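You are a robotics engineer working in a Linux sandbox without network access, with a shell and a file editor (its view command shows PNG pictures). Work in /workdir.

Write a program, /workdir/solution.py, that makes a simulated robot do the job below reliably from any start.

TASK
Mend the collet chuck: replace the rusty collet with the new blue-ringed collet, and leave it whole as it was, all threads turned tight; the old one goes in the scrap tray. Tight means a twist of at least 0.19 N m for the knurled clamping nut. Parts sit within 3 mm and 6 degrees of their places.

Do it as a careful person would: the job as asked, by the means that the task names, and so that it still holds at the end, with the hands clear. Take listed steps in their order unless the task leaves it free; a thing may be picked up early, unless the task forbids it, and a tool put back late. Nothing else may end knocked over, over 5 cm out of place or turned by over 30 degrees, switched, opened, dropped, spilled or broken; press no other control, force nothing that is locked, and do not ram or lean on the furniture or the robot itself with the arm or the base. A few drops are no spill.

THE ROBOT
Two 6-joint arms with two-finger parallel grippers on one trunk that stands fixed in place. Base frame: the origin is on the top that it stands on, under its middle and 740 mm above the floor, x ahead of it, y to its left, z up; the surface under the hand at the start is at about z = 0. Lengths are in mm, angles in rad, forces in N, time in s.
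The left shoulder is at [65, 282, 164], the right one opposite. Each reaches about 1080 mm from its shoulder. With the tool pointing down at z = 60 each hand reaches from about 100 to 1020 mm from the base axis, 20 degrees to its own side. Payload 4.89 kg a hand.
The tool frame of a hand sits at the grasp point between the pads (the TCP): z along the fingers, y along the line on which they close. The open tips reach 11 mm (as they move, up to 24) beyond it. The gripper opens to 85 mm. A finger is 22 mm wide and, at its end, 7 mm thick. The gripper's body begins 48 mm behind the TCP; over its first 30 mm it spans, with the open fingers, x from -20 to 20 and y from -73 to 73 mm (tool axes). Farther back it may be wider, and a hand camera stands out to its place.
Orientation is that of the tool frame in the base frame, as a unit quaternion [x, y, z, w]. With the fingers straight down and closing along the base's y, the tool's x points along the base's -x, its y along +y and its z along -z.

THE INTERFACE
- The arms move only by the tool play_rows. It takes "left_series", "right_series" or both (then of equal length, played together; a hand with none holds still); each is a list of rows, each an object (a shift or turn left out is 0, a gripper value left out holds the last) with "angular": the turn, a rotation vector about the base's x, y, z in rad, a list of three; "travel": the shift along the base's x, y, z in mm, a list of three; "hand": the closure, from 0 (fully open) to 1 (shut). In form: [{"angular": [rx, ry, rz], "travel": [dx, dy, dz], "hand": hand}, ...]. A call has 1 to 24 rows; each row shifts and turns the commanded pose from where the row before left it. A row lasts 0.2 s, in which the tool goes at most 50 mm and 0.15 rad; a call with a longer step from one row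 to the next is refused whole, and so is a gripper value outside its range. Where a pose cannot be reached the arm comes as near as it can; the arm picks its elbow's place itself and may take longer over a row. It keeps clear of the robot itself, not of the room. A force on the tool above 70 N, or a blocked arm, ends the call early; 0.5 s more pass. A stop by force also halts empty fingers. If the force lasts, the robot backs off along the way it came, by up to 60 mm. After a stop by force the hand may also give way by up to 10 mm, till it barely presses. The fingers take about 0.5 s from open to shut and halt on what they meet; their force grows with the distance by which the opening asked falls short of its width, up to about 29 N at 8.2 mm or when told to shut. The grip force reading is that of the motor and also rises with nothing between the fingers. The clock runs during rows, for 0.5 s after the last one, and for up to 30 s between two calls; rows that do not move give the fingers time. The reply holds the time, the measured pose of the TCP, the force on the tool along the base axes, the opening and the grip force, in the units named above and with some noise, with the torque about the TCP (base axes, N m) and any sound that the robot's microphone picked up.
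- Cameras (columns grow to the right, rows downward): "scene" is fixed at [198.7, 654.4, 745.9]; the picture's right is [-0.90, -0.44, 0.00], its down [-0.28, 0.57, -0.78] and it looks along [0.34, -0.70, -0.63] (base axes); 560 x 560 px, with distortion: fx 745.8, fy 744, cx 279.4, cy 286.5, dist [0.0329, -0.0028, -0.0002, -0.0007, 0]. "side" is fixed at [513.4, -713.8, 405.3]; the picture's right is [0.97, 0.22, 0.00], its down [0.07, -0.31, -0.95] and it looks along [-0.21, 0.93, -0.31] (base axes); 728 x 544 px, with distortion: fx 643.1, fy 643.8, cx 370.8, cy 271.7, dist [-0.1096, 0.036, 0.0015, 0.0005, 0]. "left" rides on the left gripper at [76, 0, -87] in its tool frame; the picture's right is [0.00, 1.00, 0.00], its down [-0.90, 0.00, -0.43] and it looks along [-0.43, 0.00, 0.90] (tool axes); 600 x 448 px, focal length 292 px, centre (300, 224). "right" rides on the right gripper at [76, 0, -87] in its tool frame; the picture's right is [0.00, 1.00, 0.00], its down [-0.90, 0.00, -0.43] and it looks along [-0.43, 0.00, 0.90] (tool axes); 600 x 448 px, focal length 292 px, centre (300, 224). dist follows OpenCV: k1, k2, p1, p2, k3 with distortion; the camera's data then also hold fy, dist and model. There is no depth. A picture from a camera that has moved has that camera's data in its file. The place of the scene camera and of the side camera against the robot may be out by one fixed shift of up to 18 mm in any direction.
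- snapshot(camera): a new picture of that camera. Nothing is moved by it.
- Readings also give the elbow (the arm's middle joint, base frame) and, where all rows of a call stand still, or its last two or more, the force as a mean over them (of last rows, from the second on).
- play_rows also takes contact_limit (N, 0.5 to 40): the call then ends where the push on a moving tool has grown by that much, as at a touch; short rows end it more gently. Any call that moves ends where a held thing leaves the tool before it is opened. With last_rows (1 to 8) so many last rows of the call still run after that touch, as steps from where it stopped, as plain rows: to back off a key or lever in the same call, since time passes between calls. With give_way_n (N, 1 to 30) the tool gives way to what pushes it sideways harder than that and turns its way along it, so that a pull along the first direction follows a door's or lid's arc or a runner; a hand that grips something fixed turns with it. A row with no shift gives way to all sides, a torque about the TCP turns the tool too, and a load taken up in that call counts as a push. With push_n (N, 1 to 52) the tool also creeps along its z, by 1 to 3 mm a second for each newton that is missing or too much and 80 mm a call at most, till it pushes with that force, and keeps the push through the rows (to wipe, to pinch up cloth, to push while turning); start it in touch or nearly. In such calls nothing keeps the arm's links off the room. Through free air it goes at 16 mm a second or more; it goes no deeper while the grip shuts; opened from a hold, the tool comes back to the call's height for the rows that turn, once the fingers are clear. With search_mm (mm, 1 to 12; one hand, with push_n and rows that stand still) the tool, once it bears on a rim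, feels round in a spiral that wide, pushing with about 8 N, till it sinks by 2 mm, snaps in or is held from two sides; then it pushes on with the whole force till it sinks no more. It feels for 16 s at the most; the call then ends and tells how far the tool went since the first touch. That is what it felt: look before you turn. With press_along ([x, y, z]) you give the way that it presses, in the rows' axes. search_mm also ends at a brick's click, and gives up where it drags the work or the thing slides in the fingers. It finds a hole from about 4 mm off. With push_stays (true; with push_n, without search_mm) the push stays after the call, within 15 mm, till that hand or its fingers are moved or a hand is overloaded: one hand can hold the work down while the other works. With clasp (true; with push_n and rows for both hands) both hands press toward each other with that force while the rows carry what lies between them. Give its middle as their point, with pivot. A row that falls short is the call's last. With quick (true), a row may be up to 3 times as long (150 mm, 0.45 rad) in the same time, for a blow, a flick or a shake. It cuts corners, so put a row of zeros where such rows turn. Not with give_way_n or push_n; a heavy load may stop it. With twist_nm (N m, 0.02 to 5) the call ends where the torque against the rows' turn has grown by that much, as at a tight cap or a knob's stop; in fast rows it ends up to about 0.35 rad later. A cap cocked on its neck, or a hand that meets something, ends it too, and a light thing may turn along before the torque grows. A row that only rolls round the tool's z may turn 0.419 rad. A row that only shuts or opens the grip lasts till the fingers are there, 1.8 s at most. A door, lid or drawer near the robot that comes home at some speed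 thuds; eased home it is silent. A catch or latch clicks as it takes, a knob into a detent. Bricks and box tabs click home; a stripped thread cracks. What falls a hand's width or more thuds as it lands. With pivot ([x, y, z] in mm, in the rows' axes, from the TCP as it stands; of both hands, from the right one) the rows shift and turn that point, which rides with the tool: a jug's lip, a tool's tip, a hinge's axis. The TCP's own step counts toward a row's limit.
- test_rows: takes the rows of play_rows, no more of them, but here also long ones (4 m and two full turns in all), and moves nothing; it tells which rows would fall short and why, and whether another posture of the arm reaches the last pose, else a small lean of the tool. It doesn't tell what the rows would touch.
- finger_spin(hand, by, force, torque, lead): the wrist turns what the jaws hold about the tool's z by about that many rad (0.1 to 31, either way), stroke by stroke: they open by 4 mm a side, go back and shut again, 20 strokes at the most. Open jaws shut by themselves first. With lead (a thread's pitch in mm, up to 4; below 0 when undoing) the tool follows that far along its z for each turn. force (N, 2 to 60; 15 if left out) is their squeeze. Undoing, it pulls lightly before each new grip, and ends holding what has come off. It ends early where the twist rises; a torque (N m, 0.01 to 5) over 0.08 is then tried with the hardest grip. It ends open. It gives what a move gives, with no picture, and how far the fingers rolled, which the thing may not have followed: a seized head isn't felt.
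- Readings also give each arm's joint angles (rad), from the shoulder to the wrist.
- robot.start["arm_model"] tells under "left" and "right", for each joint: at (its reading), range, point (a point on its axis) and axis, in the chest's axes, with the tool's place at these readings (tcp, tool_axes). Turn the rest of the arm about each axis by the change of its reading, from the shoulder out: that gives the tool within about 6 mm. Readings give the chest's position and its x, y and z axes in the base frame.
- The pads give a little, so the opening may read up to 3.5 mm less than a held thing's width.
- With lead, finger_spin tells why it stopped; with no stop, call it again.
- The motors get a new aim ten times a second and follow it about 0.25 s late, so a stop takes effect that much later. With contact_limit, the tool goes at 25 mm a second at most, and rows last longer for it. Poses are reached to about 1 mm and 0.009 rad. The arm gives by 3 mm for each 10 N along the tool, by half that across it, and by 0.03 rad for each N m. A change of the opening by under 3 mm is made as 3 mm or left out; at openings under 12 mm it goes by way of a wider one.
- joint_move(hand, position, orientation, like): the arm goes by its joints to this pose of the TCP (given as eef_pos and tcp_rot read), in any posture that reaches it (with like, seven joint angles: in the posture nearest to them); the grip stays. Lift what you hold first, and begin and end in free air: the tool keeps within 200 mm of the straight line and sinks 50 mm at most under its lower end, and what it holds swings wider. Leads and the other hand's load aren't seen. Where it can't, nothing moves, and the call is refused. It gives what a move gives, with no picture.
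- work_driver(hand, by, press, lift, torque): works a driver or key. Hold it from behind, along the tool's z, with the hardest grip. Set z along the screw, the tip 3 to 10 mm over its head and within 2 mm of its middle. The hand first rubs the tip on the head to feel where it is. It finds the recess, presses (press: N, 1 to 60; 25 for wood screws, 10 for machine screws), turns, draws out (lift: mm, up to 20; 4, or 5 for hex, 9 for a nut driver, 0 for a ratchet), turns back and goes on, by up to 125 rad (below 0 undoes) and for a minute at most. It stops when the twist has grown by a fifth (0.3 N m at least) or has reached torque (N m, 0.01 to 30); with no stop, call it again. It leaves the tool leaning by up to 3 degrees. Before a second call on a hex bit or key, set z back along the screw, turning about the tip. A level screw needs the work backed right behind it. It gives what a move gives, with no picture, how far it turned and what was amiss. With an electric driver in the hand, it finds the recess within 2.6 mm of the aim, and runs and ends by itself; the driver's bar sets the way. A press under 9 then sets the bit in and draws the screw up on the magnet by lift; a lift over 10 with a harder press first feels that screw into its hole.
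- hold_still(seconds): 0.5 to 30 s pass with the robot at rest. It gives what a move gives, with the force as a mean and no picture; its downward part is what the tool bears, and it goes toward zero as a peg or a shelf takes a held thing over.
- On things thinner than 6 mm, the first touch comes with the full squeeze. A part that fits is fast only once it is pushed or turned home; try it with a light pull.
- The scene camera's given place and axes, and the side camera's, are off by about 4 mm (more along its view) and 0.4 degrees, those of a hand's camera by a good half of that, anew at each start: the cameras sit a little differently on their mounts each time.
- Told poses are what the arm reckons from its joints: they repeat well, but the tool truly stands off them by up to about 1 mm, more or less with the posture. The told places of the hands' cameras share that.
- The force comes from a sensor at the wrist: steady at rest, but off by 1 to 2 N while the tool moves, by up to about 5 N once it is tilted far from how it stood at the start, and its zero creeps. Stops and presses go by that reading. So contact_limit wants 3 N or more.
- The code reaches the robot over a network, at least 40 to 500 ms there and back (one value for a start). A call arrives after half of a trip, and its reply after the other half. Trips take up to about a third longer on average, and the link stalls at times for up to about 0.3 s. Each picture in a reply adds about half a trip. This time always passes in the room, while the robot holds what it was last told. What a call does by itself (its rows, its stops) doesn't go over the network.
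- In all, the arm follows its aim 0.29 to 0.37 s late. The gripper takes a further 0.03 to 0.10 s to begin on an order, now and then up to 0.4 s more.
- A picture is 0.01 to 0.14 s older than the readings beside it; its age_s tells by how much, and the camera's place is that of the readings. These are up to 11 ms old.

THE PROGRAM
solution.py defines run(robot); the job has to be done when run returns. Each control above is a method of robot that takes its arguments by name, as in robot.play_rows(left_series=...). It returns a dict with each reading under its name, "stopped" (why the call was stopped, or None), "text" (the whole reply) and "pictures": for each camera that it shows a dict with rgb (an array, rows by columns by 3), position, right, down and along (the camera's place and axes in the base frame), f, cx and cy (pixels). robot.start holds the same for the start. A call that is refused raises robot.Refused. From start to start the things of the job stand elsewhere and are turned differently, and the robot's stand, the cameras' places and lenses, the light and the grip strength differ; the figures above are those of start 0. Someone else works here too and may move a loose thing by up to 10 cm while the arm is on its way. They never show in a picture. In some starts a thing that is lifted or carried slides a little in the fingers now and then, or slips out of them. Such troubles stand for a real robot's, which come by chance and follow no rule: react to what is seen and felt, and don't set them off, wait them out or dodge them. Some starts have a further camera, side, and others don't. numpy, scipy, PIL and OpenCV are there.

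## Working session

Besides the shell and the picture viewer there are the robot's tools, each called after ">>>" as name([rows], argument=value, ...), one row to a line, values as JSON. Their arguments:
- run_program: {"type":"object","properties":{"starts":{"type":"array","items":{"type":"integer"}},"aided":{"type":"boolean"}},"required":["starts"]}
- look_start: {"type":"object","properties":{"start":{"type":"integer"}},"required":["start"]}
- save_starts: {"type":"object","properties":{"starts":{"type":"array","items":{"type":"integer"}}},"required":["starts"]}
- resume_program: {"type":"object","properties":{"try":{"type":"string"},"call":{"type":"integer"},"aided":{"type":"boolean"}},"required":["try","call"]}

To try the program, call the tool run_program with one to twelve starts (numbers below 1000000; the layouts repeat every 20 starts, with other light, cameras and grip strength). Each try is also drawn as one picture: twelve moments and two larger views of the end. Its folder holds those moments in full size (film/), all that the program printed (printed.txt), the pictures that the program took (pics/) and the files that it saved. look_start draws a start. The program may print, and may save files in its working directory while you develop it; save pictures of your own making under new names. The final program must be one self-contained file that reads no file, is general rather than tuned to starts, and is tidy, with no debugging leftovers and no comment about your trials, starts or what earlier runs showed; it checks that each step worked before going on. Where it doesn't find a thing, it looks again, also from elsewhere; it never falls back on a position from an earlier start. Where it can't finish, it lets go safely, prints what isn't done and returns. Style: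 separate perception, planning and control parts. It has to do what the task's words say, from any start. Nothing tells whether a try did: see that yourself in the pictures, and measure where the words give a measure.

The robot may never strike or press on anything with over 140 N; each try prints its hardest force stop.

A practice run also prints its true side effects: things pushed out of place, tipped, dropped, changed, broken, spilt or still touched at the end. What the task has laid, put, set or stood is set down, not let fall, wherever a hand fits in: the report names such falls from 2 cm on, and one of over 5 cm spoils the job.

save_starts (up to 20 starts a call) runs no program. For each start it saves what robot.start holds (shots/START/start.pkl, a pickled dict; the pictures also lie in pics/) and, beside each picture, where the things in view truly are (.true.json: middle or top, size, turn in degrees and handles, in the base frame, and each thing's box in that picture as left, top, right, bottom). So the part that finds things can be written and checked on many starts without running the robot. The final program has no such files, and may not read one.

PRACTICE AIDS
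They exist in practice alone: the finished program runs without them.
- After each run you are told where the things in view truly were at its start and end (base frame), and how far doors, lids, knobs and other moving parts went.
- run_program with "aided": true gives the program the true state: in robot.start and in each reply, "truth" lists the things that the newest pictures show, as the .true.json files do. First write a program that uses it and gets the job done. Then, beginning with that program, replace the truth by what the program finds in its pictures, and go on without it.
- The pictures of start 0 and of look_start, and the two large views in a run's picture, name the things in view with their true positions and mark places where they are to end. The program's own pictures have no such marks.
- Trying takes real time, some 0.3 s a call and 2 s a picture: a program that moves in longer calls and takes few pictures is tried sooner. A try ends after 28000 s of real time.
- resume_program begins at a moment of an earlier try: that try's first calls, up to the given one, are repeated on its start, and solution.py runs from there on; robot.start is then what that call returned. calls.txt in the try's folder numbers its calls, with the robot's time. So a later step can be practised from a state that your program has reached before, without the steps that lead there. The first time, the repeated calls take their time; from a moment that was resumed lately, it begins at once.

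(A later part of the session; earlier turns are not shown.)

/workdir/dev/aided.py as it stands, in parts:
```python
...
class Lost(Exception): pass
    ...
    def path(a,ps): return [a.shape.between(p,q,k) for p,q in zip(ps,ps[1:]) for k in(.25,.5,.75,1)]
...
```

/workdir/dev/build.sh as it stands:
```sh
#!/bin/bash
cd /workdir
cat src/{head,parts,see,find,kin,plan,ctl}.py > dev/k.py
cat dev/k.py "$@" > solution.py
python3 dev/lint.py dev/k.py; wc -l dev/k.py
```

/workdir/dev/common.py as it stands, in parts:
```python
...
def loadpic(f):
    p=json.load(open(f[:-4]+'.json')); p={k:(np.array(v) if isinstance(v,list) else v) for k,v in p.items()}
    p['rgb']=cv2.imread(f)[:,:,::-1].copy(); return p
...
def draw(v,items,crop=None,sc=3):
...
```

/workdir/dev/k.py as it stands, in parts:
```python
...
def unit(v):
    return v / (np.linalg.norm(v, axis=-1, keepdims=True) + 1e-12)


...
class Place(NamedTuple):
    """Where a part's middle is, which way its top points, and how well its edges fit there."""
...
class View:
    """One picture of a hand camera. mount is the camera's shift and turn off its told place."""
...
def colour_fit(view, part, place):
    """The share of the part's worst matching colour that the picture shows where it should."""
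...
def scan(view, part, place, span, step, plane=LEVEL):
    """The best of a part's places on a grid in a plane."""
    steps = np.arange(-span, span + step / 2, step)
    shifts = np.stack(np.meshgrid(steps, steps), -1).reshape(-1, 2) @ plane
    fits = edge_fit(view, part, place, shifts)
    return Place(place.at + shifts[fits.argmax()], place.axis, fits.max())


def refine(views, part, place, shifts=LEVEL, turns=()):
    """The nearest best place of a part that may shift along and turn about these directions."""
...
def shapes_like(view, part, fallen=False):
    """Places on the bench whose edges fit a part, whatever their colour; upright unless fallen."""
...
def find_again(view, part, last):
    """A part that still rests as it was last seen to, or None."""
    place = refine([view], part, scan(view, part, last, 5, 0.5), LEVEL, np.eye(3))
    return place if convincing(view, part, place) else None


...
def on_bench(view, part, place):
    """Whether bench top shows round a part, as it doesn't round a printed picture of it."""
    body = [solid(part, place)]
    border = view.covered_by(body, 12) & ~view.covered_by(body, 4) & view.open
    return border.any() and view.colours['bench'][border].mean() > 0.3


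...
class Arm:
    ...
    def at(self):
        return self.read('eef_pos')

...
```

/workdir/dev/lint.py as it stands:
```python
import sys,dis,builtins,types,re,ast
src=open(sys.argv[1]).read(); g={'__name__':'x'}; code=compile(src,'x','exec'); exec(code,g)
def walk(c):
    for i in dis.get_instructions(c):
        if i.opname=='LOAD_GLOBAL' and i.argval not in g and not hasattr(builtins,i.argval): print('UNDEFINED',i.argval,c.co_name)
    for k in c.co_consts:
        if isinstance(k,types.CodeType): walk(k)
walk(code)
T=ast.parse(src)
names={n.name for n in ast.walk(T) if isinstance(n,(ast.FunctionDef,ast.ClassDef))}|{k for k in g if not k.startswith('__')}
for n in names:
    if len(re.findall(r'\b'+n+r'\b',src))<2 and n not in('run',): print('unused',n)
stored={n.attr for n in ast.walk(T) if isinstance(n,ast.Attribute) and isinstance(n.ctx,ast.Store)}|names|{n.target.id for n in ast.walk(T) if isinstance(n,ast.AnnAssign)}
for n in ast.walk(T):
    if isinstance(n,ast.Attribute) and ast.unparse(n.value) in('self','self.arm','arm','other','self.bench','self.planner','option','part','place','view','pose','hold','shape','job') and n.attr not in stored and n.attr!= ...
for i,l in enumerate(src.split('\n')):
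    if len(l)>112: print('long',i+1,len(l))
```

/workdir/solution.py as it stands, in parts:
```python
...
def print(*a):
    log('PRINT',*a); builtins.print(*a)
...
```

>>> run_program(starts=[28,48,111,70,59,52])

```text
start 28: the program ran to its end; ended at 649 s after 204 calls; force stops 0; side effects: none; picture: runs/032_start28/film.png
truly, at the start (base frame, mm): new blue-ringed collet middle [209.0, 154.0, 22.0], turned -36.0 degrees; brass thrust ring middle [320.0, -100.0, 94.0], turned -90.0 degrees; knurled clamping nut middle [320.0, -100.0, 85.0], turned -90.0 degrees; rusty collet middle [320.0, -100.0, 69.0], turned -90.0 degrees; scrap tray top [307.0, -278.0, 4.0], turned -86.0 degrees; new green-ringed collet middle [340.0, 86.0, 27.0], turned -90.0 degrees; leaflet middle [585.0, -199.0, 133.0], turned -96.0 degrees; new yellow-ringed collet middle [340.0, 214.0, 27.0], turned -90.0 degrees; scrap tray middle [307.0, -278.0, 15.0], turned -86.0 degrees
truly, at the end (base frame, mm): new blue-ringed collet middle [320.0, -100.0, 69.0], turned -59.0 degrees; brass thrust ring middle [320.0, -99.0, 94.0], turned -159.0 degrees; knurled clamping nut middle [320.0, -100.0, 85.0], turned -68.0 degrees; rusty collet middle [307.0, -274.0, 26.0], turned -113.0 degrees; scrap tray top [307.0, -278.0, 4.0], turned -86.0 degrees; scrap tray middle [307.0, -278.0, 15.0], turned -86.0 degrees; new green-ringed collet middle [340.0, 86.0, 27.0], turned -90.0 degrees; leaflet middle [585.0, -199.0, 133.0], turned -96.0 degrees; new yellow-ringed collet middle [340.0, 214.0, 27.0], turned -90.0 degrees
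Done: find the chuck, the scrap tray and the new collet.
Done: take off the nut.
Done: take off the thrust ring.
Done: put the rusty collet in the tray.
Done: put in the new collet.
Done: put on the thrust ring.
Done: put on the nut and tighten it.
The nut bore a twist of 0.55 N m.

start 48: the program ran to its end; ended at 616 s after 201 calls; force stops 0; side effects: none; picture: runs/032_start48/film.png
truly, at the start (base frame, mm): new blue-ringed collet middle [209.0, 154.0, 22.0], turned -36.0 degrees; brass thrust ring middle [320.0, -100.0, 94.0], turned -90.0 degrees; knurled clamping nut middle [320.0, -100.0, 85.0], turned -90.0 degrees; rusty collet middle [320.0, -100.0, 69.0], turned -90.0 degrees; scrap tray top [307.0, -278.0, 4.0], turned -86.0 degrees; leaflet middle [585.0, -199.0, 133.0], turned -96.0 degrees; scrap tray middle [307.0, -278.0, 15.0], turned -86.0 degrees; new yellow-ringed collet middle [340.0, 214.0, 27.0], turned -90.0 degrees
truly, at the end (base frame, mm): new blue-ringed collet middle [320.0, -100.0, 69.0], turned -31.0 degrees; brass thrust ring middle [320.0, -100.0, 94.0], turned -135.0 degrees; knurled clamping nut middle [320.0, -100.0, 85.0], turned -17.0 degrees; rusty collet middle [304.0, -281.0, 26.0], turned -113.0 degrees; scrap tray top [307.0, -278.0, 4.0], turned -86.0 degrees; new green-ringed collet middle [340.0, 86.0, 27.0], turned -90.0 degrees; scrap tray middle [307.0, -278.0, 15.0], turned -86.0 degrees; leaflet middle [585.0, -199.0, 133.0], turned -96.0 degrees; new yellow-ringed collet middle [340.0, 214.0, 27.0], turned -90.0 degrees
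Done: find the chuck, the scrap tray and the new collet.
Done: take off the nut.
Done: take off the thrust ring.
Done: put the rusty collet in the tray.
Done: put in the new collet.
Done: put on the thrust ring.
Done: put on the nut and tighten it.
The nut bore a twist of 0.28 N m.

start 111: the program ran to its end; ended at 579 s after 184 calls; force stops 0; side effects: none; picture: runs/032_start111/film.png
truly, at the start (base frame, mm): new blue-ringed collet middle [423.0, 299.0, 22.0], turned 60.0 degrees; brass thrust ring middle [320.0, 50.0, 94.0], turned -90.0 degrees; knurled clamping nut middle [320.0, 50.0, 85.0], turned -90.0 degrees; rusty collet middle [320.0, 50.0, 69.0], turned -90.0 degrees; scrap tray top [241.0, -149.0, 4.0], turned -59.0 degrees; leaflet middle [536.0, 4.0, 133.0], turned -91.0 degrees; masking tape middle [660.0, 570.0, 13.0], turned -72.0 degrees; new yellow-ringed collet middle [340.0, 364.0, 27.0], turned -90.0 degrees; new green-ringed collet middle [340.0, 236.0, 27.0], turned -90.0 degrees; scrap tray middle [241.0, -149.0, 15.0], turned -59.0 degrees
truly, at the end (base frame, mm): new blue-ringed collet middle [320.0, 49.0, 69.0], turned 15.0 degrees; brass thrust ring middle [320.0, 50.0, 94.0], turned -68.0 degrees; knurled clamping nut middle [320.0, 50.0, 85.0], turned -10.0 degrees; rusty collet middle [240.0, -148.0, 26.0], turned -113.0 degrees; scrap tray top [241.0, -149.0, 4.0], turned -59.0 degrees; leaflet middle [536.0, 4.0, 133.0], turned -91.0 degrees; new green-ringed collet middle [340.0, 236.0, 27.0], turned -90.0 degrees; scrap tray middle [241.0, -149.0, 15.0], turned -59.0 degrees; new yellow-ringed collet middle [340.0, 364.0, 27.0], turned -90.0 degrees
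Done: find the chuck, the scrap tray and the new collet.
The nut: it slipped out of the fingers.
The nut is left where it fell.
Done: take off the nut.
Done: take off the thrust ring.
Done: put the rusty collet in the tray.
Done: put in the new collet.
Done: put on the thrust ring.
Done: put on the nut and tighten it.
The nut bore a twist of 0.63 N m.

start 70: the program ran to its end; ended at 743 s after 224 calls; force stops 0; side effects: none; picture: runs/032_start70/film.png
truly, at the start (base frame, mm): new blue-ringed collet middle [188.0, 355.0, 22.0], turned 125.0 degrees; brass thrust ring middle [270.0, 100.0, 94.0], turned -90.0 degrees; knurled clamping nut middle [270.0, 100.0, 85.0], turned -90.0 degrees; rusty collet middle [270.0, 100.0, 69.0], turned -90.0 degrees; scrap tray top [382.0, -210.0, 4.0], turned -122.0 degrees; masking tape middle [610.0, 620.0, 13.0], turned -72.0 degrees; leaflet middle [545.0, 160.0, 133.0], turned -100.0 degrees; new yellow-ringed collet middle [290.0, 414.0, 27.0], turned -90.0 degrees; scrap tray middle [382.0, -210.0, 15.0], turned -122.0 degrees
truly, at the end (base frame, mm): new blue-ringed collet middle [270.0, 100.0, 69.0], turned -55.0 degrees; brass thrust ring middle [270.0, 100.0, 94.0], turned -113.0 degrees; knurled clamping nut middle [270.0, 100.0, 85.0], turned -22.0 degrees; rusty collet middle [379.0, -208.0, 26.0], turned -113.0 degrees; scrap tray top [382.0, -210.0, 4.0], turned -122.0 degrees; new green-ringed collet middle [290.0, 286.0, 27.0], turned -90.0 degrees; leaflet middle [545.0, 160.0, 133.0], turned -100.0 degrees; scrap tray middle [382.0, -210.0, 15.0], turned -122.0 degrees; new yellow-ringed collet middle [290.0, 414.0, 27.0], turned -90.0 degrees
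Done: find the chuck, the scrap tray and the new collet.
Done: take off the nut.
Done: take off the thrust ring.
Done: put the rusty collet in the tray.
Done: put in the new collet.
Done: put on the thrust ring.
Done: put on the nut and tighten it.
The nut bore a twist of 0.37 N m.

start 59: the program ran to its end; ended at 742 s after 268 calls; force stops 0; side effects: none; picture: runs/032_start59/film.png
truly, at the start (base frame, mm): new blue-ringed collet middle [369.0, 230.0, 22.0], turned 138.0 degrees; brass thrust ring middle [270.0, 50.0, 94.0], turned -90.0 degrees; knurled clamping nut middle [270.0, 50.0, 85.0], turned -90.0 degrees; rusty collet middle [270.0, 50.0, 69.0], turned -90.0 degrees; scrap tray top [302.0, -173.0, 4.0], turned -125.0 degrees; leaflet middle [572.0, 118.0, 133.0], turned -81.0 degrees; new green-ringed collet middle [290.0, 236.0, 27.0], turned -90.0 degrees; new yellow-ringed collet middle [290.0, 364.0, 27.0], turned -90.0 degrees; scrap tray middle [302.0, -173.0, 15.0], turned -125.0 degrees; masking tape middle [610.0, 570.0, 13.0], turned -72.0 degrees
truly, at the end (base frame, mm): new blue-ringed collet middle [270.0, 50.0, 69.0], turned 138.0 degrees; brass thrust ring middle [270.0, 49.0, 94.0], turned -90.0 degrees; knurled clamping nut middle [270.0, 50.0, 85.0], turned 50.0 degrees; rusty collet middle [303.0, -170.0, 26.0], turned -113.0 degrees; scrap tray top [302.0, -173.0, 4.0], turned -125.0 degrees; new green-ringed collet middle [290.0, 236.0, 27.0], turned -90.0 degrees; new yellow-ringed collet middle [290.0, 364.0, 27.0], turned -90.0 degrees; leaflet middle [572.0, 118.0, 133.0], turned -81.0 degrees; scrap tray middle [302.0, -173.0, 15.0], turned -125.0 degrees
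Done: find the chuck, the scrap tray and the new collet.
Done: take off the nut.
Done: take off the thrust ring.
Done: put the rusty collet in the tray.
Done: put in the new collet.
The thrust ring: it met something above its place.
Done: put on the thrust ring.
The nut: it slipped out of the fingers.
Done: put on the nut and tighten it.
The nut bore a twist of 0.35 N m.

start 52: the program ran to its end; ended at 590 s after 196 calls; force stops 0; side effects: none; picture: runs/032_start52/film.png
truly, at the start (base frame, mm): new blue-ringed collet middle [433.0, -20.0, 22.0], turned -151.0 degrees; brass thrust ring middle [320.0, 0.0, 94.0], turned -90.0 degrees; knurled clamping nut middle [320.0, 0.0, 85.0], turned -90.0 degrees; rusty collet middle [320.0, 0.0, 69.0], turned -90.0 degrees; scrap tray top [242.0, -298.0, 4.0], turned -69.0 degrees; leaflet middle [640.0, 90.0, 133.0], turned -89.0 degrees; new green-ringed collet middle [340.0, 186.0, 27.0], turned -90.0 degrees; new yellow-ringed collet middle [340.0, 314.0, 27.0], turned -90.0 degrees
truly, at the end (base frame, mm): new blue-ringed collet middle [320.0, 0.0, 69.0], turned -150.0 degrees; brass thrust ring middle [320.0, 0.0, 94.0], turned -90.0 degrees; knurled clamping nut middle [320.0, 0.0, 85.0], turned 25.0 degrees; rusty collet middle [245.0, -298.0, 26.0], turned -113.0 degrees; scrap tray top [242.0, -298.0, 4.0], turned -69.0 degrees; new green-ringed collet middle [340.0, 186.0, 27.0], turned -90.0 degrees; leaflet middle [640.0, 90.0, 133.0], turned -89.0 degrees; new yellow-ringed collet middle [340.0, 314.0, 27.0], turned -90.0 degrees
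Done: find the chuck, the scrap tray and the new collet.
Done: take off the nut.
Done: take off the thrust ring.
Done: put the rusty collet in the tray.
Done: put in the new collet.
Done: put on the thrust ring.
Done: put on the nut and tighten it.
The nut bore a twist of 0.35 N m.
```

```bash
cd /workdir/dev && python3 camgap.py 032; cd ..; grep -n -B22 -A14 "met something" runs/032_start59/log.txt | cut -c1-190
```

```text
032_start111 start [695, 252] {} {'l': (45, 45), 'r': (36, 45)}
/032_start28 start [183, 257] {'high': (86, 'l', '10'), 'park': (56, 'l', '37')} {'l': (45, 45), 'r': (45, 45)}
/032_start48 start [255, 462] {} {'l': (41, 45), 'r': (45, 45)}
/032_start52 start [298, 497] {} {'l': (45, 45), 'r': (45, 45)}
/032_start59 start [844, 196] {} {'l': (45, 45), 'r': (31, 45)}
/032_start70 start [540, 331] {} {'l': (45, 45), 'r': (37, 45)}
152-138 r let_go/back_off/move 404.9 [270.3, 49.6, 158.1] 0.4 -0.01 F [-0.1, 0.2, 0.1] Tz -0.01 w 53.9  
153-139   LOOK right
154-      find_on_chuck new collet [270.5, 49.8, 67.9] tilt 0.02 fit 0.55 d [-0.2, -0.4, -1.1] col 0.98 (0.1s)
155-PRINT Done: put in the new collet.
156-FETCH thrust ring at call 139
157-141 r go/travel/move 406.8 [270.4, 49.8, 168.3] 0.4 -0.01 F [0.2, 0.3, 0.0] Tz -0.01 w 62.0  
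158-142 r go/travel/move 409.7 [153.9, -82.8, 168.3] 0.78 0.01 F [0.1, 0.5, 0.3] Tz 0.0 w 62.0  
159-143 r go/travel/move 411.7 [153.8, -82.2, 78.0] 0.78 0.0 F [-0.1, 0.3, 0.5] Tz 0.0 w 62.0  
160-144   LOOK right
161-      find_loose thrust ring [153.6, -82.6, 4.7] tilt 0.00 fit 0.71  col 0.99 (0.3s)
162-145 r reach_for/close_in/feel_to 415.5 [153.7, -82.5, 22.6] 0.78 0.0 F [0.1, 0.3, 0.6] Tz 0.0 w 62.0  
163-146   LOOK right
164-      find_loose thrust ring [153.7, -82.4, 4.7] tilt 0.00 fit 0.73  col 0.99 (0.2s)
165-147 r fetch/fetch/grip 417.8 [153.7, -82.5, 22.9] 0.78 0.0 F [-0.1, 0.4, 0.3] Tz -0.01 w 39.6  
166-149 r go/travel/move 421.1 [153.4, -82.5, 133.5] 0.78 0.0 F [0.2, 0.3, -0.6] Tz 0.0 w 39.6  
167-150 r go/travel/move 425.1 [271.4, 50.3, 133.7] 0.4 0.0 F [-0.1, 0.2, -0.1] Tz 0.01 w 39.6  
168-151 r go/travel/move 426.6 [270.4, 50.6, 125.8] 0.39 0.0 F [0.0, 0.5, 0.0] Tz 0.01 w 39.6  
169-152   LOOK right
170-      find_held thrust ring [270.4, 50.5, 107.9] tilt 0.01 fit 0.64 d [-0.1, -0.1, 0.0] col 0.99 (0.5s)
171-153 r fit/stand_on/move 428.6 [270.7, 49.7, 125.6] 0.39 -0.0 F [0.1, 0.4, 0.0] Tz 0.01 w 39.6  
172-154 r fit/stand_on/feel_to 430.4 [271.0, 50.4, 117.0] 0.39 -0.0 F [0.2, 0.4, 1.0] Tz 0.01 w 39.6  stopped in row 6 (right hand): the force on the tool changed by as much as 
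173-155 r fit/stand_on/feel_to 432.3 [271.0, 50.2, 117.0] 0.39 -0.0 F [0.0, 0.2, 1.4] Tz 0.0 w 39.6  stopped in row 6 (right hand): the force on the tool changed by as much as 
174:PRINT The thrust ring: it met something above its place.
175-156 r recover/back_off/move 434.3 [270.8, 50.2, 172.0] 0.39 0.0 F [0.1, 0.4, -0.8] Tz -0.01 w 39.6  
176-158 r go/travel/move 439.8 [154.4, -81.9, 133.8] 0.78 0.01 F [-0.1, 0.4, -0.1] Tz 0.0 w 39.6  
177-159 r go/travel/move 441.6 [154.0, -81.4, 86.5] 0.78 0.0 F [-0.4, 0.0, -0.1] Tz 0.01 w 39.6  
178-160   LOOK right
179-      find_held thrust ring [154.5, -81.0, 62.7] tilt 0.02 fit 0.68 d [0.6, 0.4, -5.9] col 0.99 (0.5s)
180-      is_bare  True  (0.0s)
181-161 r set_aside/stand_on/move 443.6 [153.8, -81.4, 86.1] 0.78 0.01 F [0.2, 0.2, 0.1] Tz 0.0 w 39.6  
182-162 r set_aside/stand_on/feel_to 447.8 [154.3, -81.4, 27.8] 0.78 0.01 F [0.3, 0.3, 1.4] Tz 0.01 w 39.6  stopped in row 18 (right hand): the force on the tool changed by as much as
183-163 r stand_on/let_go/grip 449.0 [154.2, -81.4, 27.7] 0.78 0.01 F [0.2, 0.3, 0.8] Tz 0.01 w 61.6  
184-164 r let_go/back_off/move 451.0 [154.0, -81.8, 82.3] 0.78 0.01 F [0.0, 0.4, 0.0] Tz 0.0 w 61.6  
185-165   LOOK right
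186-      find_loose thrust ring [154.2, -81.7, 4.7] tilt 0.00 fit 0.70  col 1.00 (0.3s)
187-FETCH thrust ring at call 165
188-167 r go/travel/move 453.2 [154.3, -81.1, 78.4] 0.78 0.01 F [0.0, 0.2, 0.3] Tz 0.01 w 61.6  
```

```bash
cd /workdir && rm -rf dev/src_032 && cp -r src dev/src_032 && dev/build.sh && grep -nE "pickle|open\(|truth|debug|TODO|dev only" solution.py; awk 'length>120' solution.py | wc -l; md5sum solution.py
```

```text
ATTR? sum 516
1657 dev/k.py
0
18810460cbe3c335e1327008bdc5199c  solution.py
```

>>> run_program(starts=[112,113,114,115,116,117,118,119,120,121])

```text
start 112: the program ran to its end; ended at 599 s after 188 calls; force stops 0; side effects: none; picture: runs/033_start112/film.png
truly, at the start (base frame, mm): new blue-ringed collet middle [433.0, -20.0, 22.0], turned -151.0 degrees; brass thrust ring middle [320.0, 0.0, 94.0], turned -90.0 degrees; knurled clamping nut middle [320.0, 0.0, 85.0], turned -90.0 degrees; rusty collet middle [320.0, 0.0, 69.0], turned -90.0 degrees; scrap tray top [242.0, -298.0, 4.0], turned -69.0 degrees; leaflet middle [640.0, 90.0, 133.0], turned -89.0 degrees; new green-ringed collet middle [340.0, 186.0, 27.0], turned -90.0 degrees; new yellow-ringed collet middle [340.0, 314.0, 27.0], turned -90.0 degrees
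truly, at the end (base frame, mm): new blue-ringed collet middle [320.0, 0.0, 69.0], turned -150.0 degrees; brass thrust ring middle [320.0, -1.0, 94.0], turned -90.0 degrees; knurled clamping nut middle [320.0, 0.0, 85.0], turned 4.0 degrees; rusty collet middle [244.0, -302.0, 26.0], turned -113.0 degrees; scrap tray top [242.0, -298.0, 4.0], turned -69.0 degrees; new green-ringed collet middle [340.0, 186.0, 27.0], turned -90.0 degrees; leaflet middle [640.0, 90.0, 133.0], turned -89.0 degrees; new yellow-ringed collet middle [340.0, 314.0, 27.0], turned -90.0 degrees
Done: find the chuck, the scrap tray and the new collet.
Done: take off the nut.
Done: take off the thrust ring.
Done: put the rusty collet in the tray.
Done: put in the new collet.
Done: put on the thrust ring.
Done: put on the nut and tighten it.
The nut bore a twist of 0.33 N m.

start 113: the program ran to its end; ended at 786 s after 303 calls; force stops 0; side effects: none; picture: runs/033_start113/film.png
truly, at the start (base frame, mm): new blue-ringed collet middle [136.0, 20.0, 22.0], turned -32.0 degrees; brass thrust ring middle [270.0, 0.0, 94.0], turned -90.0 degrees; knurled clamping nut middle [270.0, 0.0, 85.0], turned -90.0 degrees; scrap tray top [408.0, -270.0, 4.0], turned -118.0 degrees; leaflet middle [447.0, 110.0, 133.0], turned -88.0 degrees; scrap tray middle [408.0, -270.0, 15.0], turned -118.0 degrees; new green-ringed collet middle [290.0, 186.0, 27.0], turned -90.0 degrees; new yellow-ringed collet middle [290.0, 314.0, 27.0], turned -90.0 degrees
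truly, at the end (base frame, mm): new blue-ringed collet middle [270.0, 0.0, 69.0], turned 14.0 degrees; brass thrust ring middle [270.0, 0.0, 94.0], turned -69.0 degrees; knurled clamping nut middle [270.0, 0.0, 85.0], turned 10.0 degrees; rusty collet middle [411.0, -277.0, 19.0], turned -59.0 degrees; scrap tray top [408.0, -270.0, 4.0], turned -118.0 degrees; leaflet middle [447.0, 110.0, 133.0], turned -88.0 degrees; new green-ringed collet middle [290.0, 186.0, 27.0], turned -90.0 degrees; new yellow-ringed collet middle [290.0, 314.0, 27.0], turned -90.0 degrees; scrap tray middle [408.0, -270.0, 15.0], turned -118.0 degrees
Done: find the chuck, the scrap tray and the new collet.
Done: take off the nut.
Done: take off the thrust ring.
The rusty collet: it slipped out of the fingers.
The rusty collet: it slipped out of the fingers.
Done: put the rusty collet in the tray.
The new collet: it slipped out of the fingers.
Done: put in the new collet.
Done: put on the thrust ring.
The nut: it slipped out of the fingers.
Done: put on the nut and tighten it.
The nut bore a twist of 0.33 N m.

start 114: the program ran to its end; ended at 610 s after 200 calls; force stops 0; side effects: none; picture: runs/033_start114/film.png
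truly, at the start (base frame, mm): new blue-ringed collet middle [297.0, 63.0, 22.0], turned -149.0 degrees; brass thrust ring middle [220.0, -50.0, 94.0], turned -90.0 degrees; knurled clamping nut middle [220.0, -50.0, 85.0], turned -90.0 degrees; scrap tray top [240.0, -298.0, 4.0], turned -129.0 degrees; leaflet middle [487.0, -116.0, 133.0], turned -79.0 degrees
truly, at the end (base frame, mm): new blue-ringed collet middle [220.0, -50.0, 69.0], turned -147.0 degrees; brass thrust ring middle [220.0, -50.0, 94.0], turned -66.0 degrees; knurled clamping nut middle [220.0, -50.0, 85.0], turned 5.0 degrees; rusty collet middle [235.0, -294.0, 26.0], turned -157.0 degrees; scrap tray top [240.0, -298.0, 4.0], turned -129.0 degrees; new green-ringed collet middle [240.0, 136.0, 27.0], turned -90.0 degrees; leaflet middle [487.0, -116.0, 133.0], turned -79.0 degrees; scrap tray middle [240.0, -298.0, 15.0], turned -129.0 degrees; new yellow-ringed collet middle [240.0, 264.0, 27.0], turned -90.0 degrees
Done: find the chuck, the scrap tray and the new collet.
Done: take off the nut.
Done: take off the thrust ring.
Done: put the rusty collet in the tray.
Done: put in the new collet.
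Done: put on the thrust ring.
Done: put on the nut and tighten it.
The nut bore a twist of 0.55 N m.

start 115: the program ran to its end; ended at 634 s after 193 calls; force stops 0; side effects: none; picture: runs/033_start115/film.png
truly, at the start (base frame, mm): new blue-ringed collet middle [442.0, 275.0, 22.0], turned 37.0 degrees; brass thrust ring middle [320.0, 50.0, 94.0], turned -90.0 degrees; knurled clamping nut middle [320.0, 50.0, 85.0], turned -90.0 degrees; rusty collet middle [320.0, 50.0, 69.0], turned -90.0 degrees; scrap tray top [278.0, -262.0, 4.0], turned -115.0 degrees; new yellow-ringed collet middle [340.0, 364.0, 27.0], turned -90.0 degrees; new green-ringed collet middle [340.0, 236.0, 27.0], turned -90.0 degrees; leaflet middle [634.0, 60.0, 133.0], turned -97.0 degrees; masking tape middle [660.0, 570.0, 13.0], turned -72.0 degrees; scrap tray middle [278.0, -262.0, 15.0], turned -115.0 degrees
truly, at the end (base frame, mm): new blue-ringed collet middle [320.0, 50.0, 69.0], turned -9.0 degrees; brass thrust ring middle [320.0, 50.0, 94.0], turned -101.0 degrees; knurled clamping nut middle [320.0, 50.0, 85.0], turned 48.0 degrees; rusty collet middle [280.0, -262.0, 26.0], turned -113.0 degrees; scrap tray top [278.0, -262.0, 4.0], turned -115.0 degrees; new green-ringed collet middle [340.0, 236.0, 27.0], turned -90.0 degrees; leaflet middle [634.0, 60.0, 133.0], turned -97.0 degrees; new yellow-ringed collet middle [340.0, 364.0, 27.0], turned -90.0 degrees
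Done: find the chuck, the scrap tray and the new collet.
Done: take off the nut.
Done: take off the thrust ring.
Done: put the rusty collet in the tray.
Done: put in the new collet.
Done: put on the thrust ring.
Done: put on the nut and tighten it.
The nut bore a twist of 0.52 N m.

start 116: the program ran to its end; ended at 584 s after 189 calls; force stops 0; side effects: none; picture: runs/033_start116/film.png
truly, at the start (base frame, mm): new blue-ringed collet middle [238.0, 90.0, 22.0], turned 87.0 degrees; brass thrust ring middle [320.0, -100.0, 94.0], turned -90.0 degrees; knurled clamping nut middle [320.0, -100.0, 85.0], turned -90.0 degrees; rusty collet middle [320.0, -100.0, 69.0], turned -90.0 degrees; scrap tray top [448.0, -354.0, 4.0], turned -93.0 degrees; leaflet middle [547.0, -13.0, 133.0], turned -95.0 degrees; scrap tray middle [448.0, -354.0, 15.0], turned -93.0 degrees; new green-ringed collet middle [340.0, 86.0, 27.0], turned -90.0 degrees; new yellow-ringed collet middle [340.0, 214.0, 27.0], turned -90.0 degrees
truly, at the end (base frame, mm): new blue-ringed collet middle [320.0, -100.0, 69.0], turned 88.0 degrees; brass thrust ring middle [320.0, -99.0, 94.0], turned -90.0 degrees; knurled clamping nut middle [320.0, -100.0, 85.0], turned 22.0 degrees; rusty collet middle [450.0, -356.0, 26.0], turned -90.0 degrees; scrap tray top [448.0, -354.0, 4.0], turned -93.0 degrees; leaflet middle [547.0, -13.0, 133.0], turned -95.0 degrees; new green-ringed collet middle [340.0, 86.0, 27.0], turned -90.0 degrees; scrap tray middle [448.0, -354.0, 15.0], turned -93.0 degrees; new yellow-ringed collet middle [340.0, 214.0, 27.0], turned -90.0 degrees
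Done: find the chuck, the scrap tray and the new collet.
Done: take off the nut.
Done: take off the thrust ring.
Done: put the rusty collet in the tray.
Done: put in the new collet.
Done: put on the thrust ring.
Done: put on the nut and tighten it.
The nut bore a twist of 0.36 N m.

start 117: the program ran to its end; ended at 602 s after 192 calls; force stops 0; side effects: none; picture: runs/033_start117/film.png
truly, at the start (base frame, mm): new blue-ringed collet middle [232.0, -218.0, 22.0], turned -61.0 degrees; brass thrust ring middle [270.0, -100.0, 94.0], turned -90.0 degrees; knurled clamping nut middle [270.0, -100.0, 85.0], turned -90.0 degrees; rusty collet middle [270.0, -100.0, 69.0], turned -90.0 degrees; scrap tray top [293.0, -408.0, 4.0], turned -76.0 degrees; leaflet middle [502.0, -61.0, 133.0], turned -86.0 degrees; scrap tray middle [293.0, -408.0, 15.0], turned -76.0 degrees; new green-ringed collet middle [290.0, 86.0, 27.0], turned -90.0 degrees
truly, at the end (base frame, mm): new blue-ringed collet middle [269.0, -100.0, 69.0], turned -61.0 degrees; brass thrust ring middle [270.0, -101.0, 94.0], turned -91.0 degrees; knurled clamping nut middle [270.0, -100.0, 85.0], turned 6.0 degrees; rusty collet middle [289.0, -410.0, 26.0], turned -113.0 degrees; scrap tray top [293.0, -408.0, 4.0], turned -76.0 degrees; new yellow-ringed collet middle [290.0, 214.0, 27.0], turned -90.0 degrees; leaflet middle [502.0, -61.0, 133.0], turned -86.0 degrees; new green-ringed collet middle [290.0, 86.0, 27.0], turned -90.0 degrees
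Done: find the chuck, the scrap tray and the new collet.
Done: take off the nut.
Done: take off the thrust ring.
Done: put the rusty collet in the tray.
Done: put in the new collet.
Done: put on the thrust ring.
Done: put on the nut and tighten it.
The nut bore a twist of 0.35 N m.

start 118: the program ran to its end; ended at 600 s after 199 calls; force stops 0; side effects: none; picture: runs/033_start118/film.png
truly, at the start (base frame, mm): new blue-ringed collet middle [318.0, 141.0, 22.0], turned -70.0 degrees; brass thrust ring middle [220.0, -50.0, 94.0], turned -90.0 degrees; knurled clamping nut middle [220.0, -50.0, 85.0], turned -90.0 degrees; rusty collet middle [220.0, -50.0, 69.0], turned -90.0 degrees; scrap tray top [135.0, -245.0, 4.0], turned -94.0 degrees; leaflet middle [494.0, -35.0, 133.0], turned -94.0 degrees; new green-ringed collet middle [240.0, 136.0, 27.0], turned -90.0 degrees
truly, at the end (base frame, mm): new blue-ringed collet middle [220.0, -50.0, 69.0], turned -69.0 degrees; brass thrust ring middle [220.0, -51.0, 94.0], turned -137.0 degrees; knurled clamping nut middle [220.0, -50.0, 85.0], turned 47.0 degrees; rusty collet middle [134.0, -244.0, 26.0], turned -68.0 degrees; scrap tray top [135.0, -245.0, 4.0], turned -94.0 degrees; new green-ringed collet middle [240.0, 136.0, 27.0], turned -90.0 degrees; leaflet middle [494.0, -35.0, 133.0], turned -94.0 degrees; scrap tray middle [135.0, -245.0, 15.0], turned -94.0 degrees; new yellow-ringed collet middle [240.0, 264.0, 27.0], turned -90.0 degrees
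Done: find the chuck, the scrap tray and the new collet.
Done: take off the nut.
Done: take off the thrust ring.
Done: put the rusty collet in the tray.
Done: put in the new collet.
Done: put on the thrust ring.
Done: put on the nut and tighten it.
The nut bore a twist of 0.35 N m.

start 119: the program ran to its end; ended at 596 s after 191 calls; force stops 0; side effects: none; picture: runs/033_start119/film.png
truly, at the start (base frame, mm): new blue-ringed collet middle [369.0, 230.0, 22.0], turned 138.0 degrees; brass thrust ring middle [270.0, 50.0, 94.0], turned -90.0 degrees; knurled clamping nut middle [270.0, 50.0, 85.0], turned -90.0 degrees; rusty collet middle [270.0, 50.0, 69.0], turned -90.0 degrees; scrap tray top [302.0, -173.0, 4.0], turned -125.0 degrees; leaflet middle [572.0, 118.0, 133.0], turned -81.0 degrees; new green-ringed collet middle [290.0, 236.0, 27.0], turned -90.0 degrees; new yellow-ringed collet middle [290.0, 364.0, 27.0], turned -90.0 degrees; scrap tray middle [302.0, -173.0, 15.0], turned -125.0 degrees
truly, at the end (base frame, mm): new blue-ringed collet middle [270.0, 50.0, 69.0], turned 138.0 degrees; brass thrust ring middle [270.0, 50.0, 94.0], turned -65.0 degrees; knurled clamping nut middle [270.0, 50.0, 85.0], turned 53.0 degrees; rusty collet middle [301.0, -172.0, 26.0], turned -112.0 degrees; scrap tray top [302.0, -173.0, 4.0], turned -125.0 degrees; new green-ringed collet middle [290.0, 236.0, 27.0], turned -90.0 degrees; leaflet middle [572.0, 118.0, 133.0], turned -81.0 degrees; scrap tray middle [302.0, -173.0, 15.0], turned -125.0 degrees; new yellow-ringed collet middle [290.0, 364.0, 27.0], turned -90.0 degrees
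Done: find the chuck, the scrap tray and the new collet.
Done: take off the nut.
Done: take off the thrust ring.
Done: put the rusty collet in the tray.
Done: put in the new collet.
Done: put on the thrust ring.
Done: put on the nut and tighten it.
The nut bore a twist of 0.41 N m.

start 120: the program ran to its end; ended at 652 s after 204 calls; force stops 0; side effects: none; picture: runs/033_start120/film.png
truly, at the start (base frame, mm): new blue-ringed collet middle [432.0, 78.0, 22.0], turned -166.0 degrees; brass thrust ring middle [320.0, 50.0, 94.0], turned -90.0 degrees; knurled clamping nut middle [320.0, 50.0, 85.0], turned -90.0 degrees; rusty collet middle [320.0, 50.0, 69.0], turned -90.0 degrees; scrap tray top [397.0, -104.0, 4.0], turned -79.0 degrees; leaflet middle [655.0, 150.0, 133.0], turned -99.0 degrees; new green-ringed collet middle [340.0, 236.0, 27.0], turned -90.0 degrees; new yellow-ringed collet middle [340.0, 364.0, 27.0], turned -90.0 degrees; scrap tray middle [397.0, -104.0, 15.0], turned -79.0 degrees
truly, at the end (base frame, mm): new blue-ringed collet middle [321.0, 50.0, 69.0], turned 179.0 degrees; brass thrust ring middle [320.0, 49.0, 94.0], turned -62.0 degrees; knurled clamping nut middle [320.0, 50.0, 85.0], turned -43.0 degrees; rusty collet middle [398.0, -104.0, 26.0], turned -90.0 degrees; scrap tray top [397.0, -104.0, 4.0], turned -79.0 degrees; new green-ringed collet middle [340.0, 236.0, 27.0], turned -90.0 degrees; scrap tray middle [397.0, -104.0, 15.0], turned -79.0 degrees; leaflet middle [655.0, 150.0, 133.0], turned -99.0 degrees; new yellow-ringed collet middle [340.0, 364.0, 27.0], turned -90.0 degrees
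Done: find the chuck, the scrap tray and the new collet.
Done: take off the nut.
Done: take off the thrust ring.
Done: put the rusty collet in the tray.
The new collet: it slipped out of the fingers.
Done: put in the new collet.
Done: put on the thrust ring.
Done: put on the nut and tighten it.
The nut bore a twist of 0.64 N m.

start 121: the program ran to its end; ended at 687 s after 210 calls; force stops 0; side effects: none; picture: runs/033_start121/film.png
truly, at the start (base frame, mm): new blue-ringed collet middle [136.0, 147.0, 22.0], turned -158.0 degrees; brass thrust ring middle [320.0, 50.0, 94.0], turned -90.0 degrees; knurled clamping nut middle [320.0, 50.0, 85.0], turned -90.0 degrees; rusty collet middle [320.0, 50.0, 69.0], turned -90.0 degrees; scrap tray top [291.0, -218.0, 4.0], turned -118.0 degrees; leaflet middle [642.0, 39.0, 133.0], turned -86.0 degrees; new green-ringed collet middle [340.0, 236.0, 27.0], turned -90.0 degrees; scrap tray middle [291.0, -218.0, 15.0], turned -118.0 degrees; new yellow-ringed collet middle [340.0, 364.0, 27.0], turned -90.0 degrees
truly, at the end (base frame, mm): new blue-ringed collet middle [320.0, 50.0, 69.0], turned -130.0 degrees; brass thrust ring middle [320.0, 50.0, 94.0], turned -113.0 degrees; knurled clamping nut middle [320.0, 50.0, 85.0], turned 25.0 degrees; rusty collet middle [289.0, -216.0, 26.0], turned -113.0 degrees; scrap tray top [291.0, -218.0, 4.0], turned -118.0 degrees; scrap tray middle [291.0, -218.0, 15.0], turned -118.0 degrees; new green-ringed collet middle [340.0, 236.0, 27.0], turned -90.0 degrees; leaflet middle [642.0, 39.0, 133.0], turned -86.0 degrees; new yellow-ringed collet middle [340.0, 364.0, 27.0], turned -90.0 degrees
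Done: find the chuck, the scrap tray and the new collet.
Done: take off the nut.
Done: take off the thrust ring.
Done: put the rusty collet in the tray.
The new collet: the fingers closed to 0 mm, which is not its width.
Done: put in the new collet.
Done: put on the thrust ring.
Done: put on the nut and tighten it.
The nut bore a twist of 0.34 N m.
```

```bash
cd /workdir && md5sum solution.py runs/033_start121/solution.py && python3 - <<'E'
import cv2,glob,numpy as np,json,os
def pics(s): return sorted([f for f in glob.glob(f'runs/033_start{s}/pics/*.png') if not os.path.basename(f).startswith('000')])
def tile(f,sc):
    im=cv2.resize(cv2.imread(f),None,fx=sc,fy=sc,interpolation=cv2.INTER_AREA)
    cv2.putText(im,f.split('start')[1][:3]+' '+os.path.basename(f)[:3],(5,16),0,.5,(0,255,255),2); return im
def sheet(ims,c,out):
    while len(ims)%c: ims.append(np.zeros_like(ims[0]))
    cv2.imwrite(out,np.vstack([np.hstack(ims[i:i+c]) for i in range(0,len(ims),c)]))
P=pics(113); print(len(P))
sheet([tile(f,.42) for f in P[21:46]],5,'/tmp/r113.png')
Q=pics(121); print(len(Q))
sheet([tile(pics(s)[-1],.45) for s in range(112,122)]+[tile(f,.45) for f in Q[-15:-10]],5,'/tmp/ends.png')
E
```

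```text
18810460cbe3c335e1327008bdc5199c  solution.py
18810460cbe3c335e1327008bdc5199c  runs/033_start121/solution.py
65
42
```

View /tmp/r113.png

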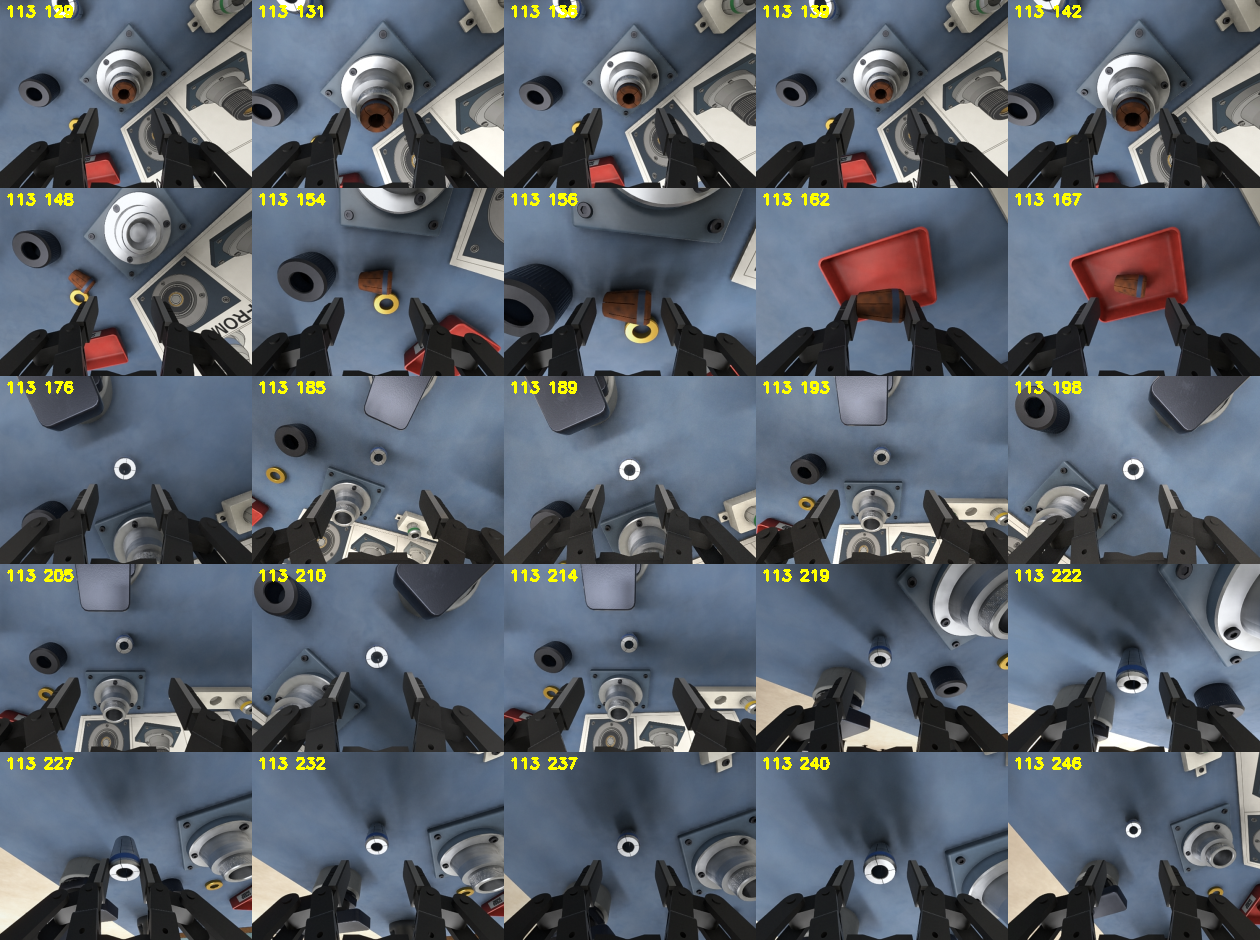

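View /tmp/ends.png

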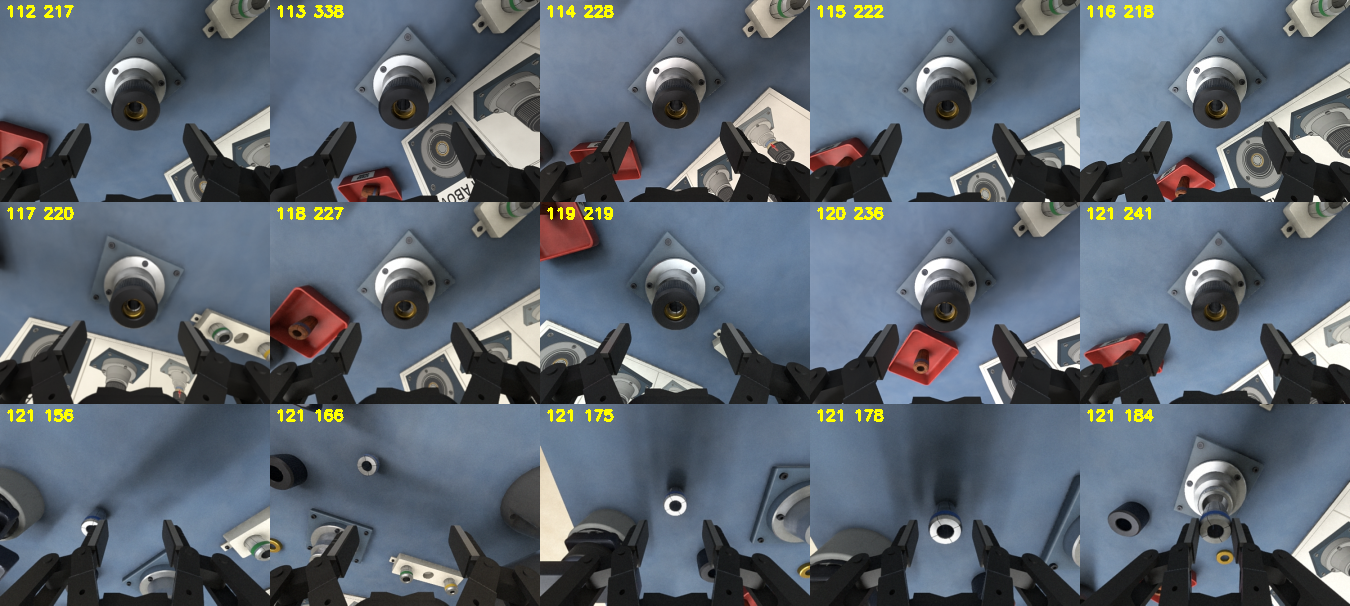

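```bash
cd /workdir/dev && cat > t113.py <<'E'
import k,numpy as np,glob
from common import loadpic
for n in (176,189,198,210,219,237):
    f=glob.glob(f'/workdir/runs/033_start113/pics/{n}_*.png')[0]
    v=k.View(loadpic(f),np.zeros(6),[])
    ps=sorted(k.shapes_like(v,k.NEW),key=lambda p:-p.fit)[:1]
    for p in ps:
        ang=np.arccos(k.unit(v.eye-p.at)@p.axis)
        print(n,p.at.round(1),'fit %.2f col %.2f off-axis %.2f'%(p.fit,k.colour_fit(v,k.NEW,p),ang), 'again',k.find_again(v,k.NEW,p))
E
python3 t113.py; cd ..; grep -c "find_loose new collet None" runs/02[0-9]_*/log.txt runs/032*/log.txt | grep -v ":0"
```

```text
219 [136.2  20.1  22. ] fit 0.62 col 1.00 off-axis 0.69 again Place(at=array([135.67843847,  19.90559146,  22.00468572]), axis=array([0.02194288, 0.01123466, 0.9996961 ]), fit=np.float64(0.6325306177352423))
237 [134.8  99.5  22. ] fit 0.53 col 0.94 off-axis 0.40 again Place(at=array([132.95554083,  98.69765197,  22.06641598]), axis=array([0.08545482, 0.03610532, 0.99568764]), fit=np.float64(0.5921897337217026))
runs/020_start20/log.txt:1
runs/020_start24/log.txt:1
runs/020_start30/log.txt:1
runs/020_start33/log.txt:3
runs/020_start38/log.txt:1
runs/021_start0/log.txt:1
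runs/022_start0/log.txt:1
runs/023_start36/log.txt:1
runs/027_start40/log.txt:1
runs/027_start44/log.txt:1
runs/027_start49/log.txt:1
runs/029_start53/log.txt:3
runs/029_start64/log.txt:1
runs/029_start73/log.txt:3
```

```bash
cd /workdir/dev && cat > t113.py <<'E'
import k,numpy as np,glob,cv2
from common import loadpic,draw
ims=[]
for n in (176,189,198,210):
    f=glob.glob(f'/workdir/runs/033_start113/pics/{n}_*.png')[0]
    v=k.View(loadpic(f),np.zeros(6),[])
    last=k.Place(np.array([136,20,22.]))
    p=k.refine([v],k.NEW,k.scan(v,k.NEW,last,5,.5))
    q=k.refine([v],k.NEW,k.scan(v,k.NEW,last,5,.5),k.LEVEL,np.eye(3))
    print(n,p.at.round(1),'fit %.2f col %.2f off-axis %.2f'%(p.fit,k.colour_fit(v,k.NEW,p),np.arccos(k.unit(v.eye-p.at)@p.axis)),q.at.round(1),round(q.tilt,2),round(q.fit,2),k.on_bench(v,k.NEW,p))
    ims.append(draw(v,[(k.NEW,p)],crop=150,sc=5))
cv2.imwrite('/tmp/t.png',np.hstack(ims))
E
python3 t113.py; cd ..; for r in 029_start73 020_start33 027_start44 027_start49; do echo == $r; grep -B2 -A0 "find_loose new collet None" runs/$r/log.txt | grep -v LOOK | cut -c1-110; done
```

```text
176 [135.8  17.9  22. ] fit 0.56 col 0.00 off-axis 0.12 [135.8  18.2  22. ] 0.01 0.56 True
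189 [136.4  19.7  22. ] fit 0.62 col 0.00 off-axis 0.13 [136.6  19.6  22. ] 0.0 0.62 True
198 [136.6  20.3  22. ] fit 0.64 col 0.00 off-axis 0.12 [136.5  20.2  22. ] 0.01 0.64 True
210 [137.6  17.6  22. ] fit 0.57 col 0.00 off-axis 0.12 [138.1  18.   22. ] 0.03 0.57 True
== 029_start73
131 l go/travel/move 395.3 [157.0, 10.5, 109.8] -0.4 0.3 F [-1.5, -0.9, 0.9] Tz -0.05 w 54.4  
      find_loose new collet None  (3.2s)
--
143 r go/travel/move 425.9 [156.8, 11.4, 109.8] -0.39 0.3 F [0.0, -0.7, -0.2] Tz -0.01 w 54.1  
      find_loose new collet None  (3.3s)
--
151 r go/travel/move 441.6 [151.6, 36.0, 110.1] 0.79 0.3 F [-0.6, -0.7, -0.2] Tz 0.04 w 54.1  
      find_loose new collet None  (3.5s)
== 020_start33
129 l go/travel/move 375.6 [156.5, 9.8, 110.4] -0.39 0.3 F [0.2, 0.3, 0.0] Tz 0.02 w 54.4  
      find_loose new collet None  (4.7s)
--
141 r go/travel/move 405.3 [152.5, 35.5, 110.3] 0.79 0.3 F [1.4, -0.2, -0.6] Tz -0.06 w 54.1  
      find_loose new collet None  (3.9s)
--
149 r go/travel/move 419.6 [156.5, 10.8, 110.0] -0.39 0.3 F [0.3, 1.0, 0.3] Tz 0.04 w 54.1  
      find_loose new collet None  (4.6s)
== 027_start44
133 l go/travel/move 410.5 [106.7, 213.8, 109.9] -1.18 0.3 F [-0.4, 1.0, 2.0] Tz 0.01 w 54.0  
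      find_loose new collet None  (3.3s)
== 027_start49
58 l go/travel/move 115.3 [284.8, 266.6, 129.8] -1.97 0.0 F [0.1, 0.6, 0.8] Tz 0.01 w 85.2  
      find_loose new collet None  (3.4s)
```

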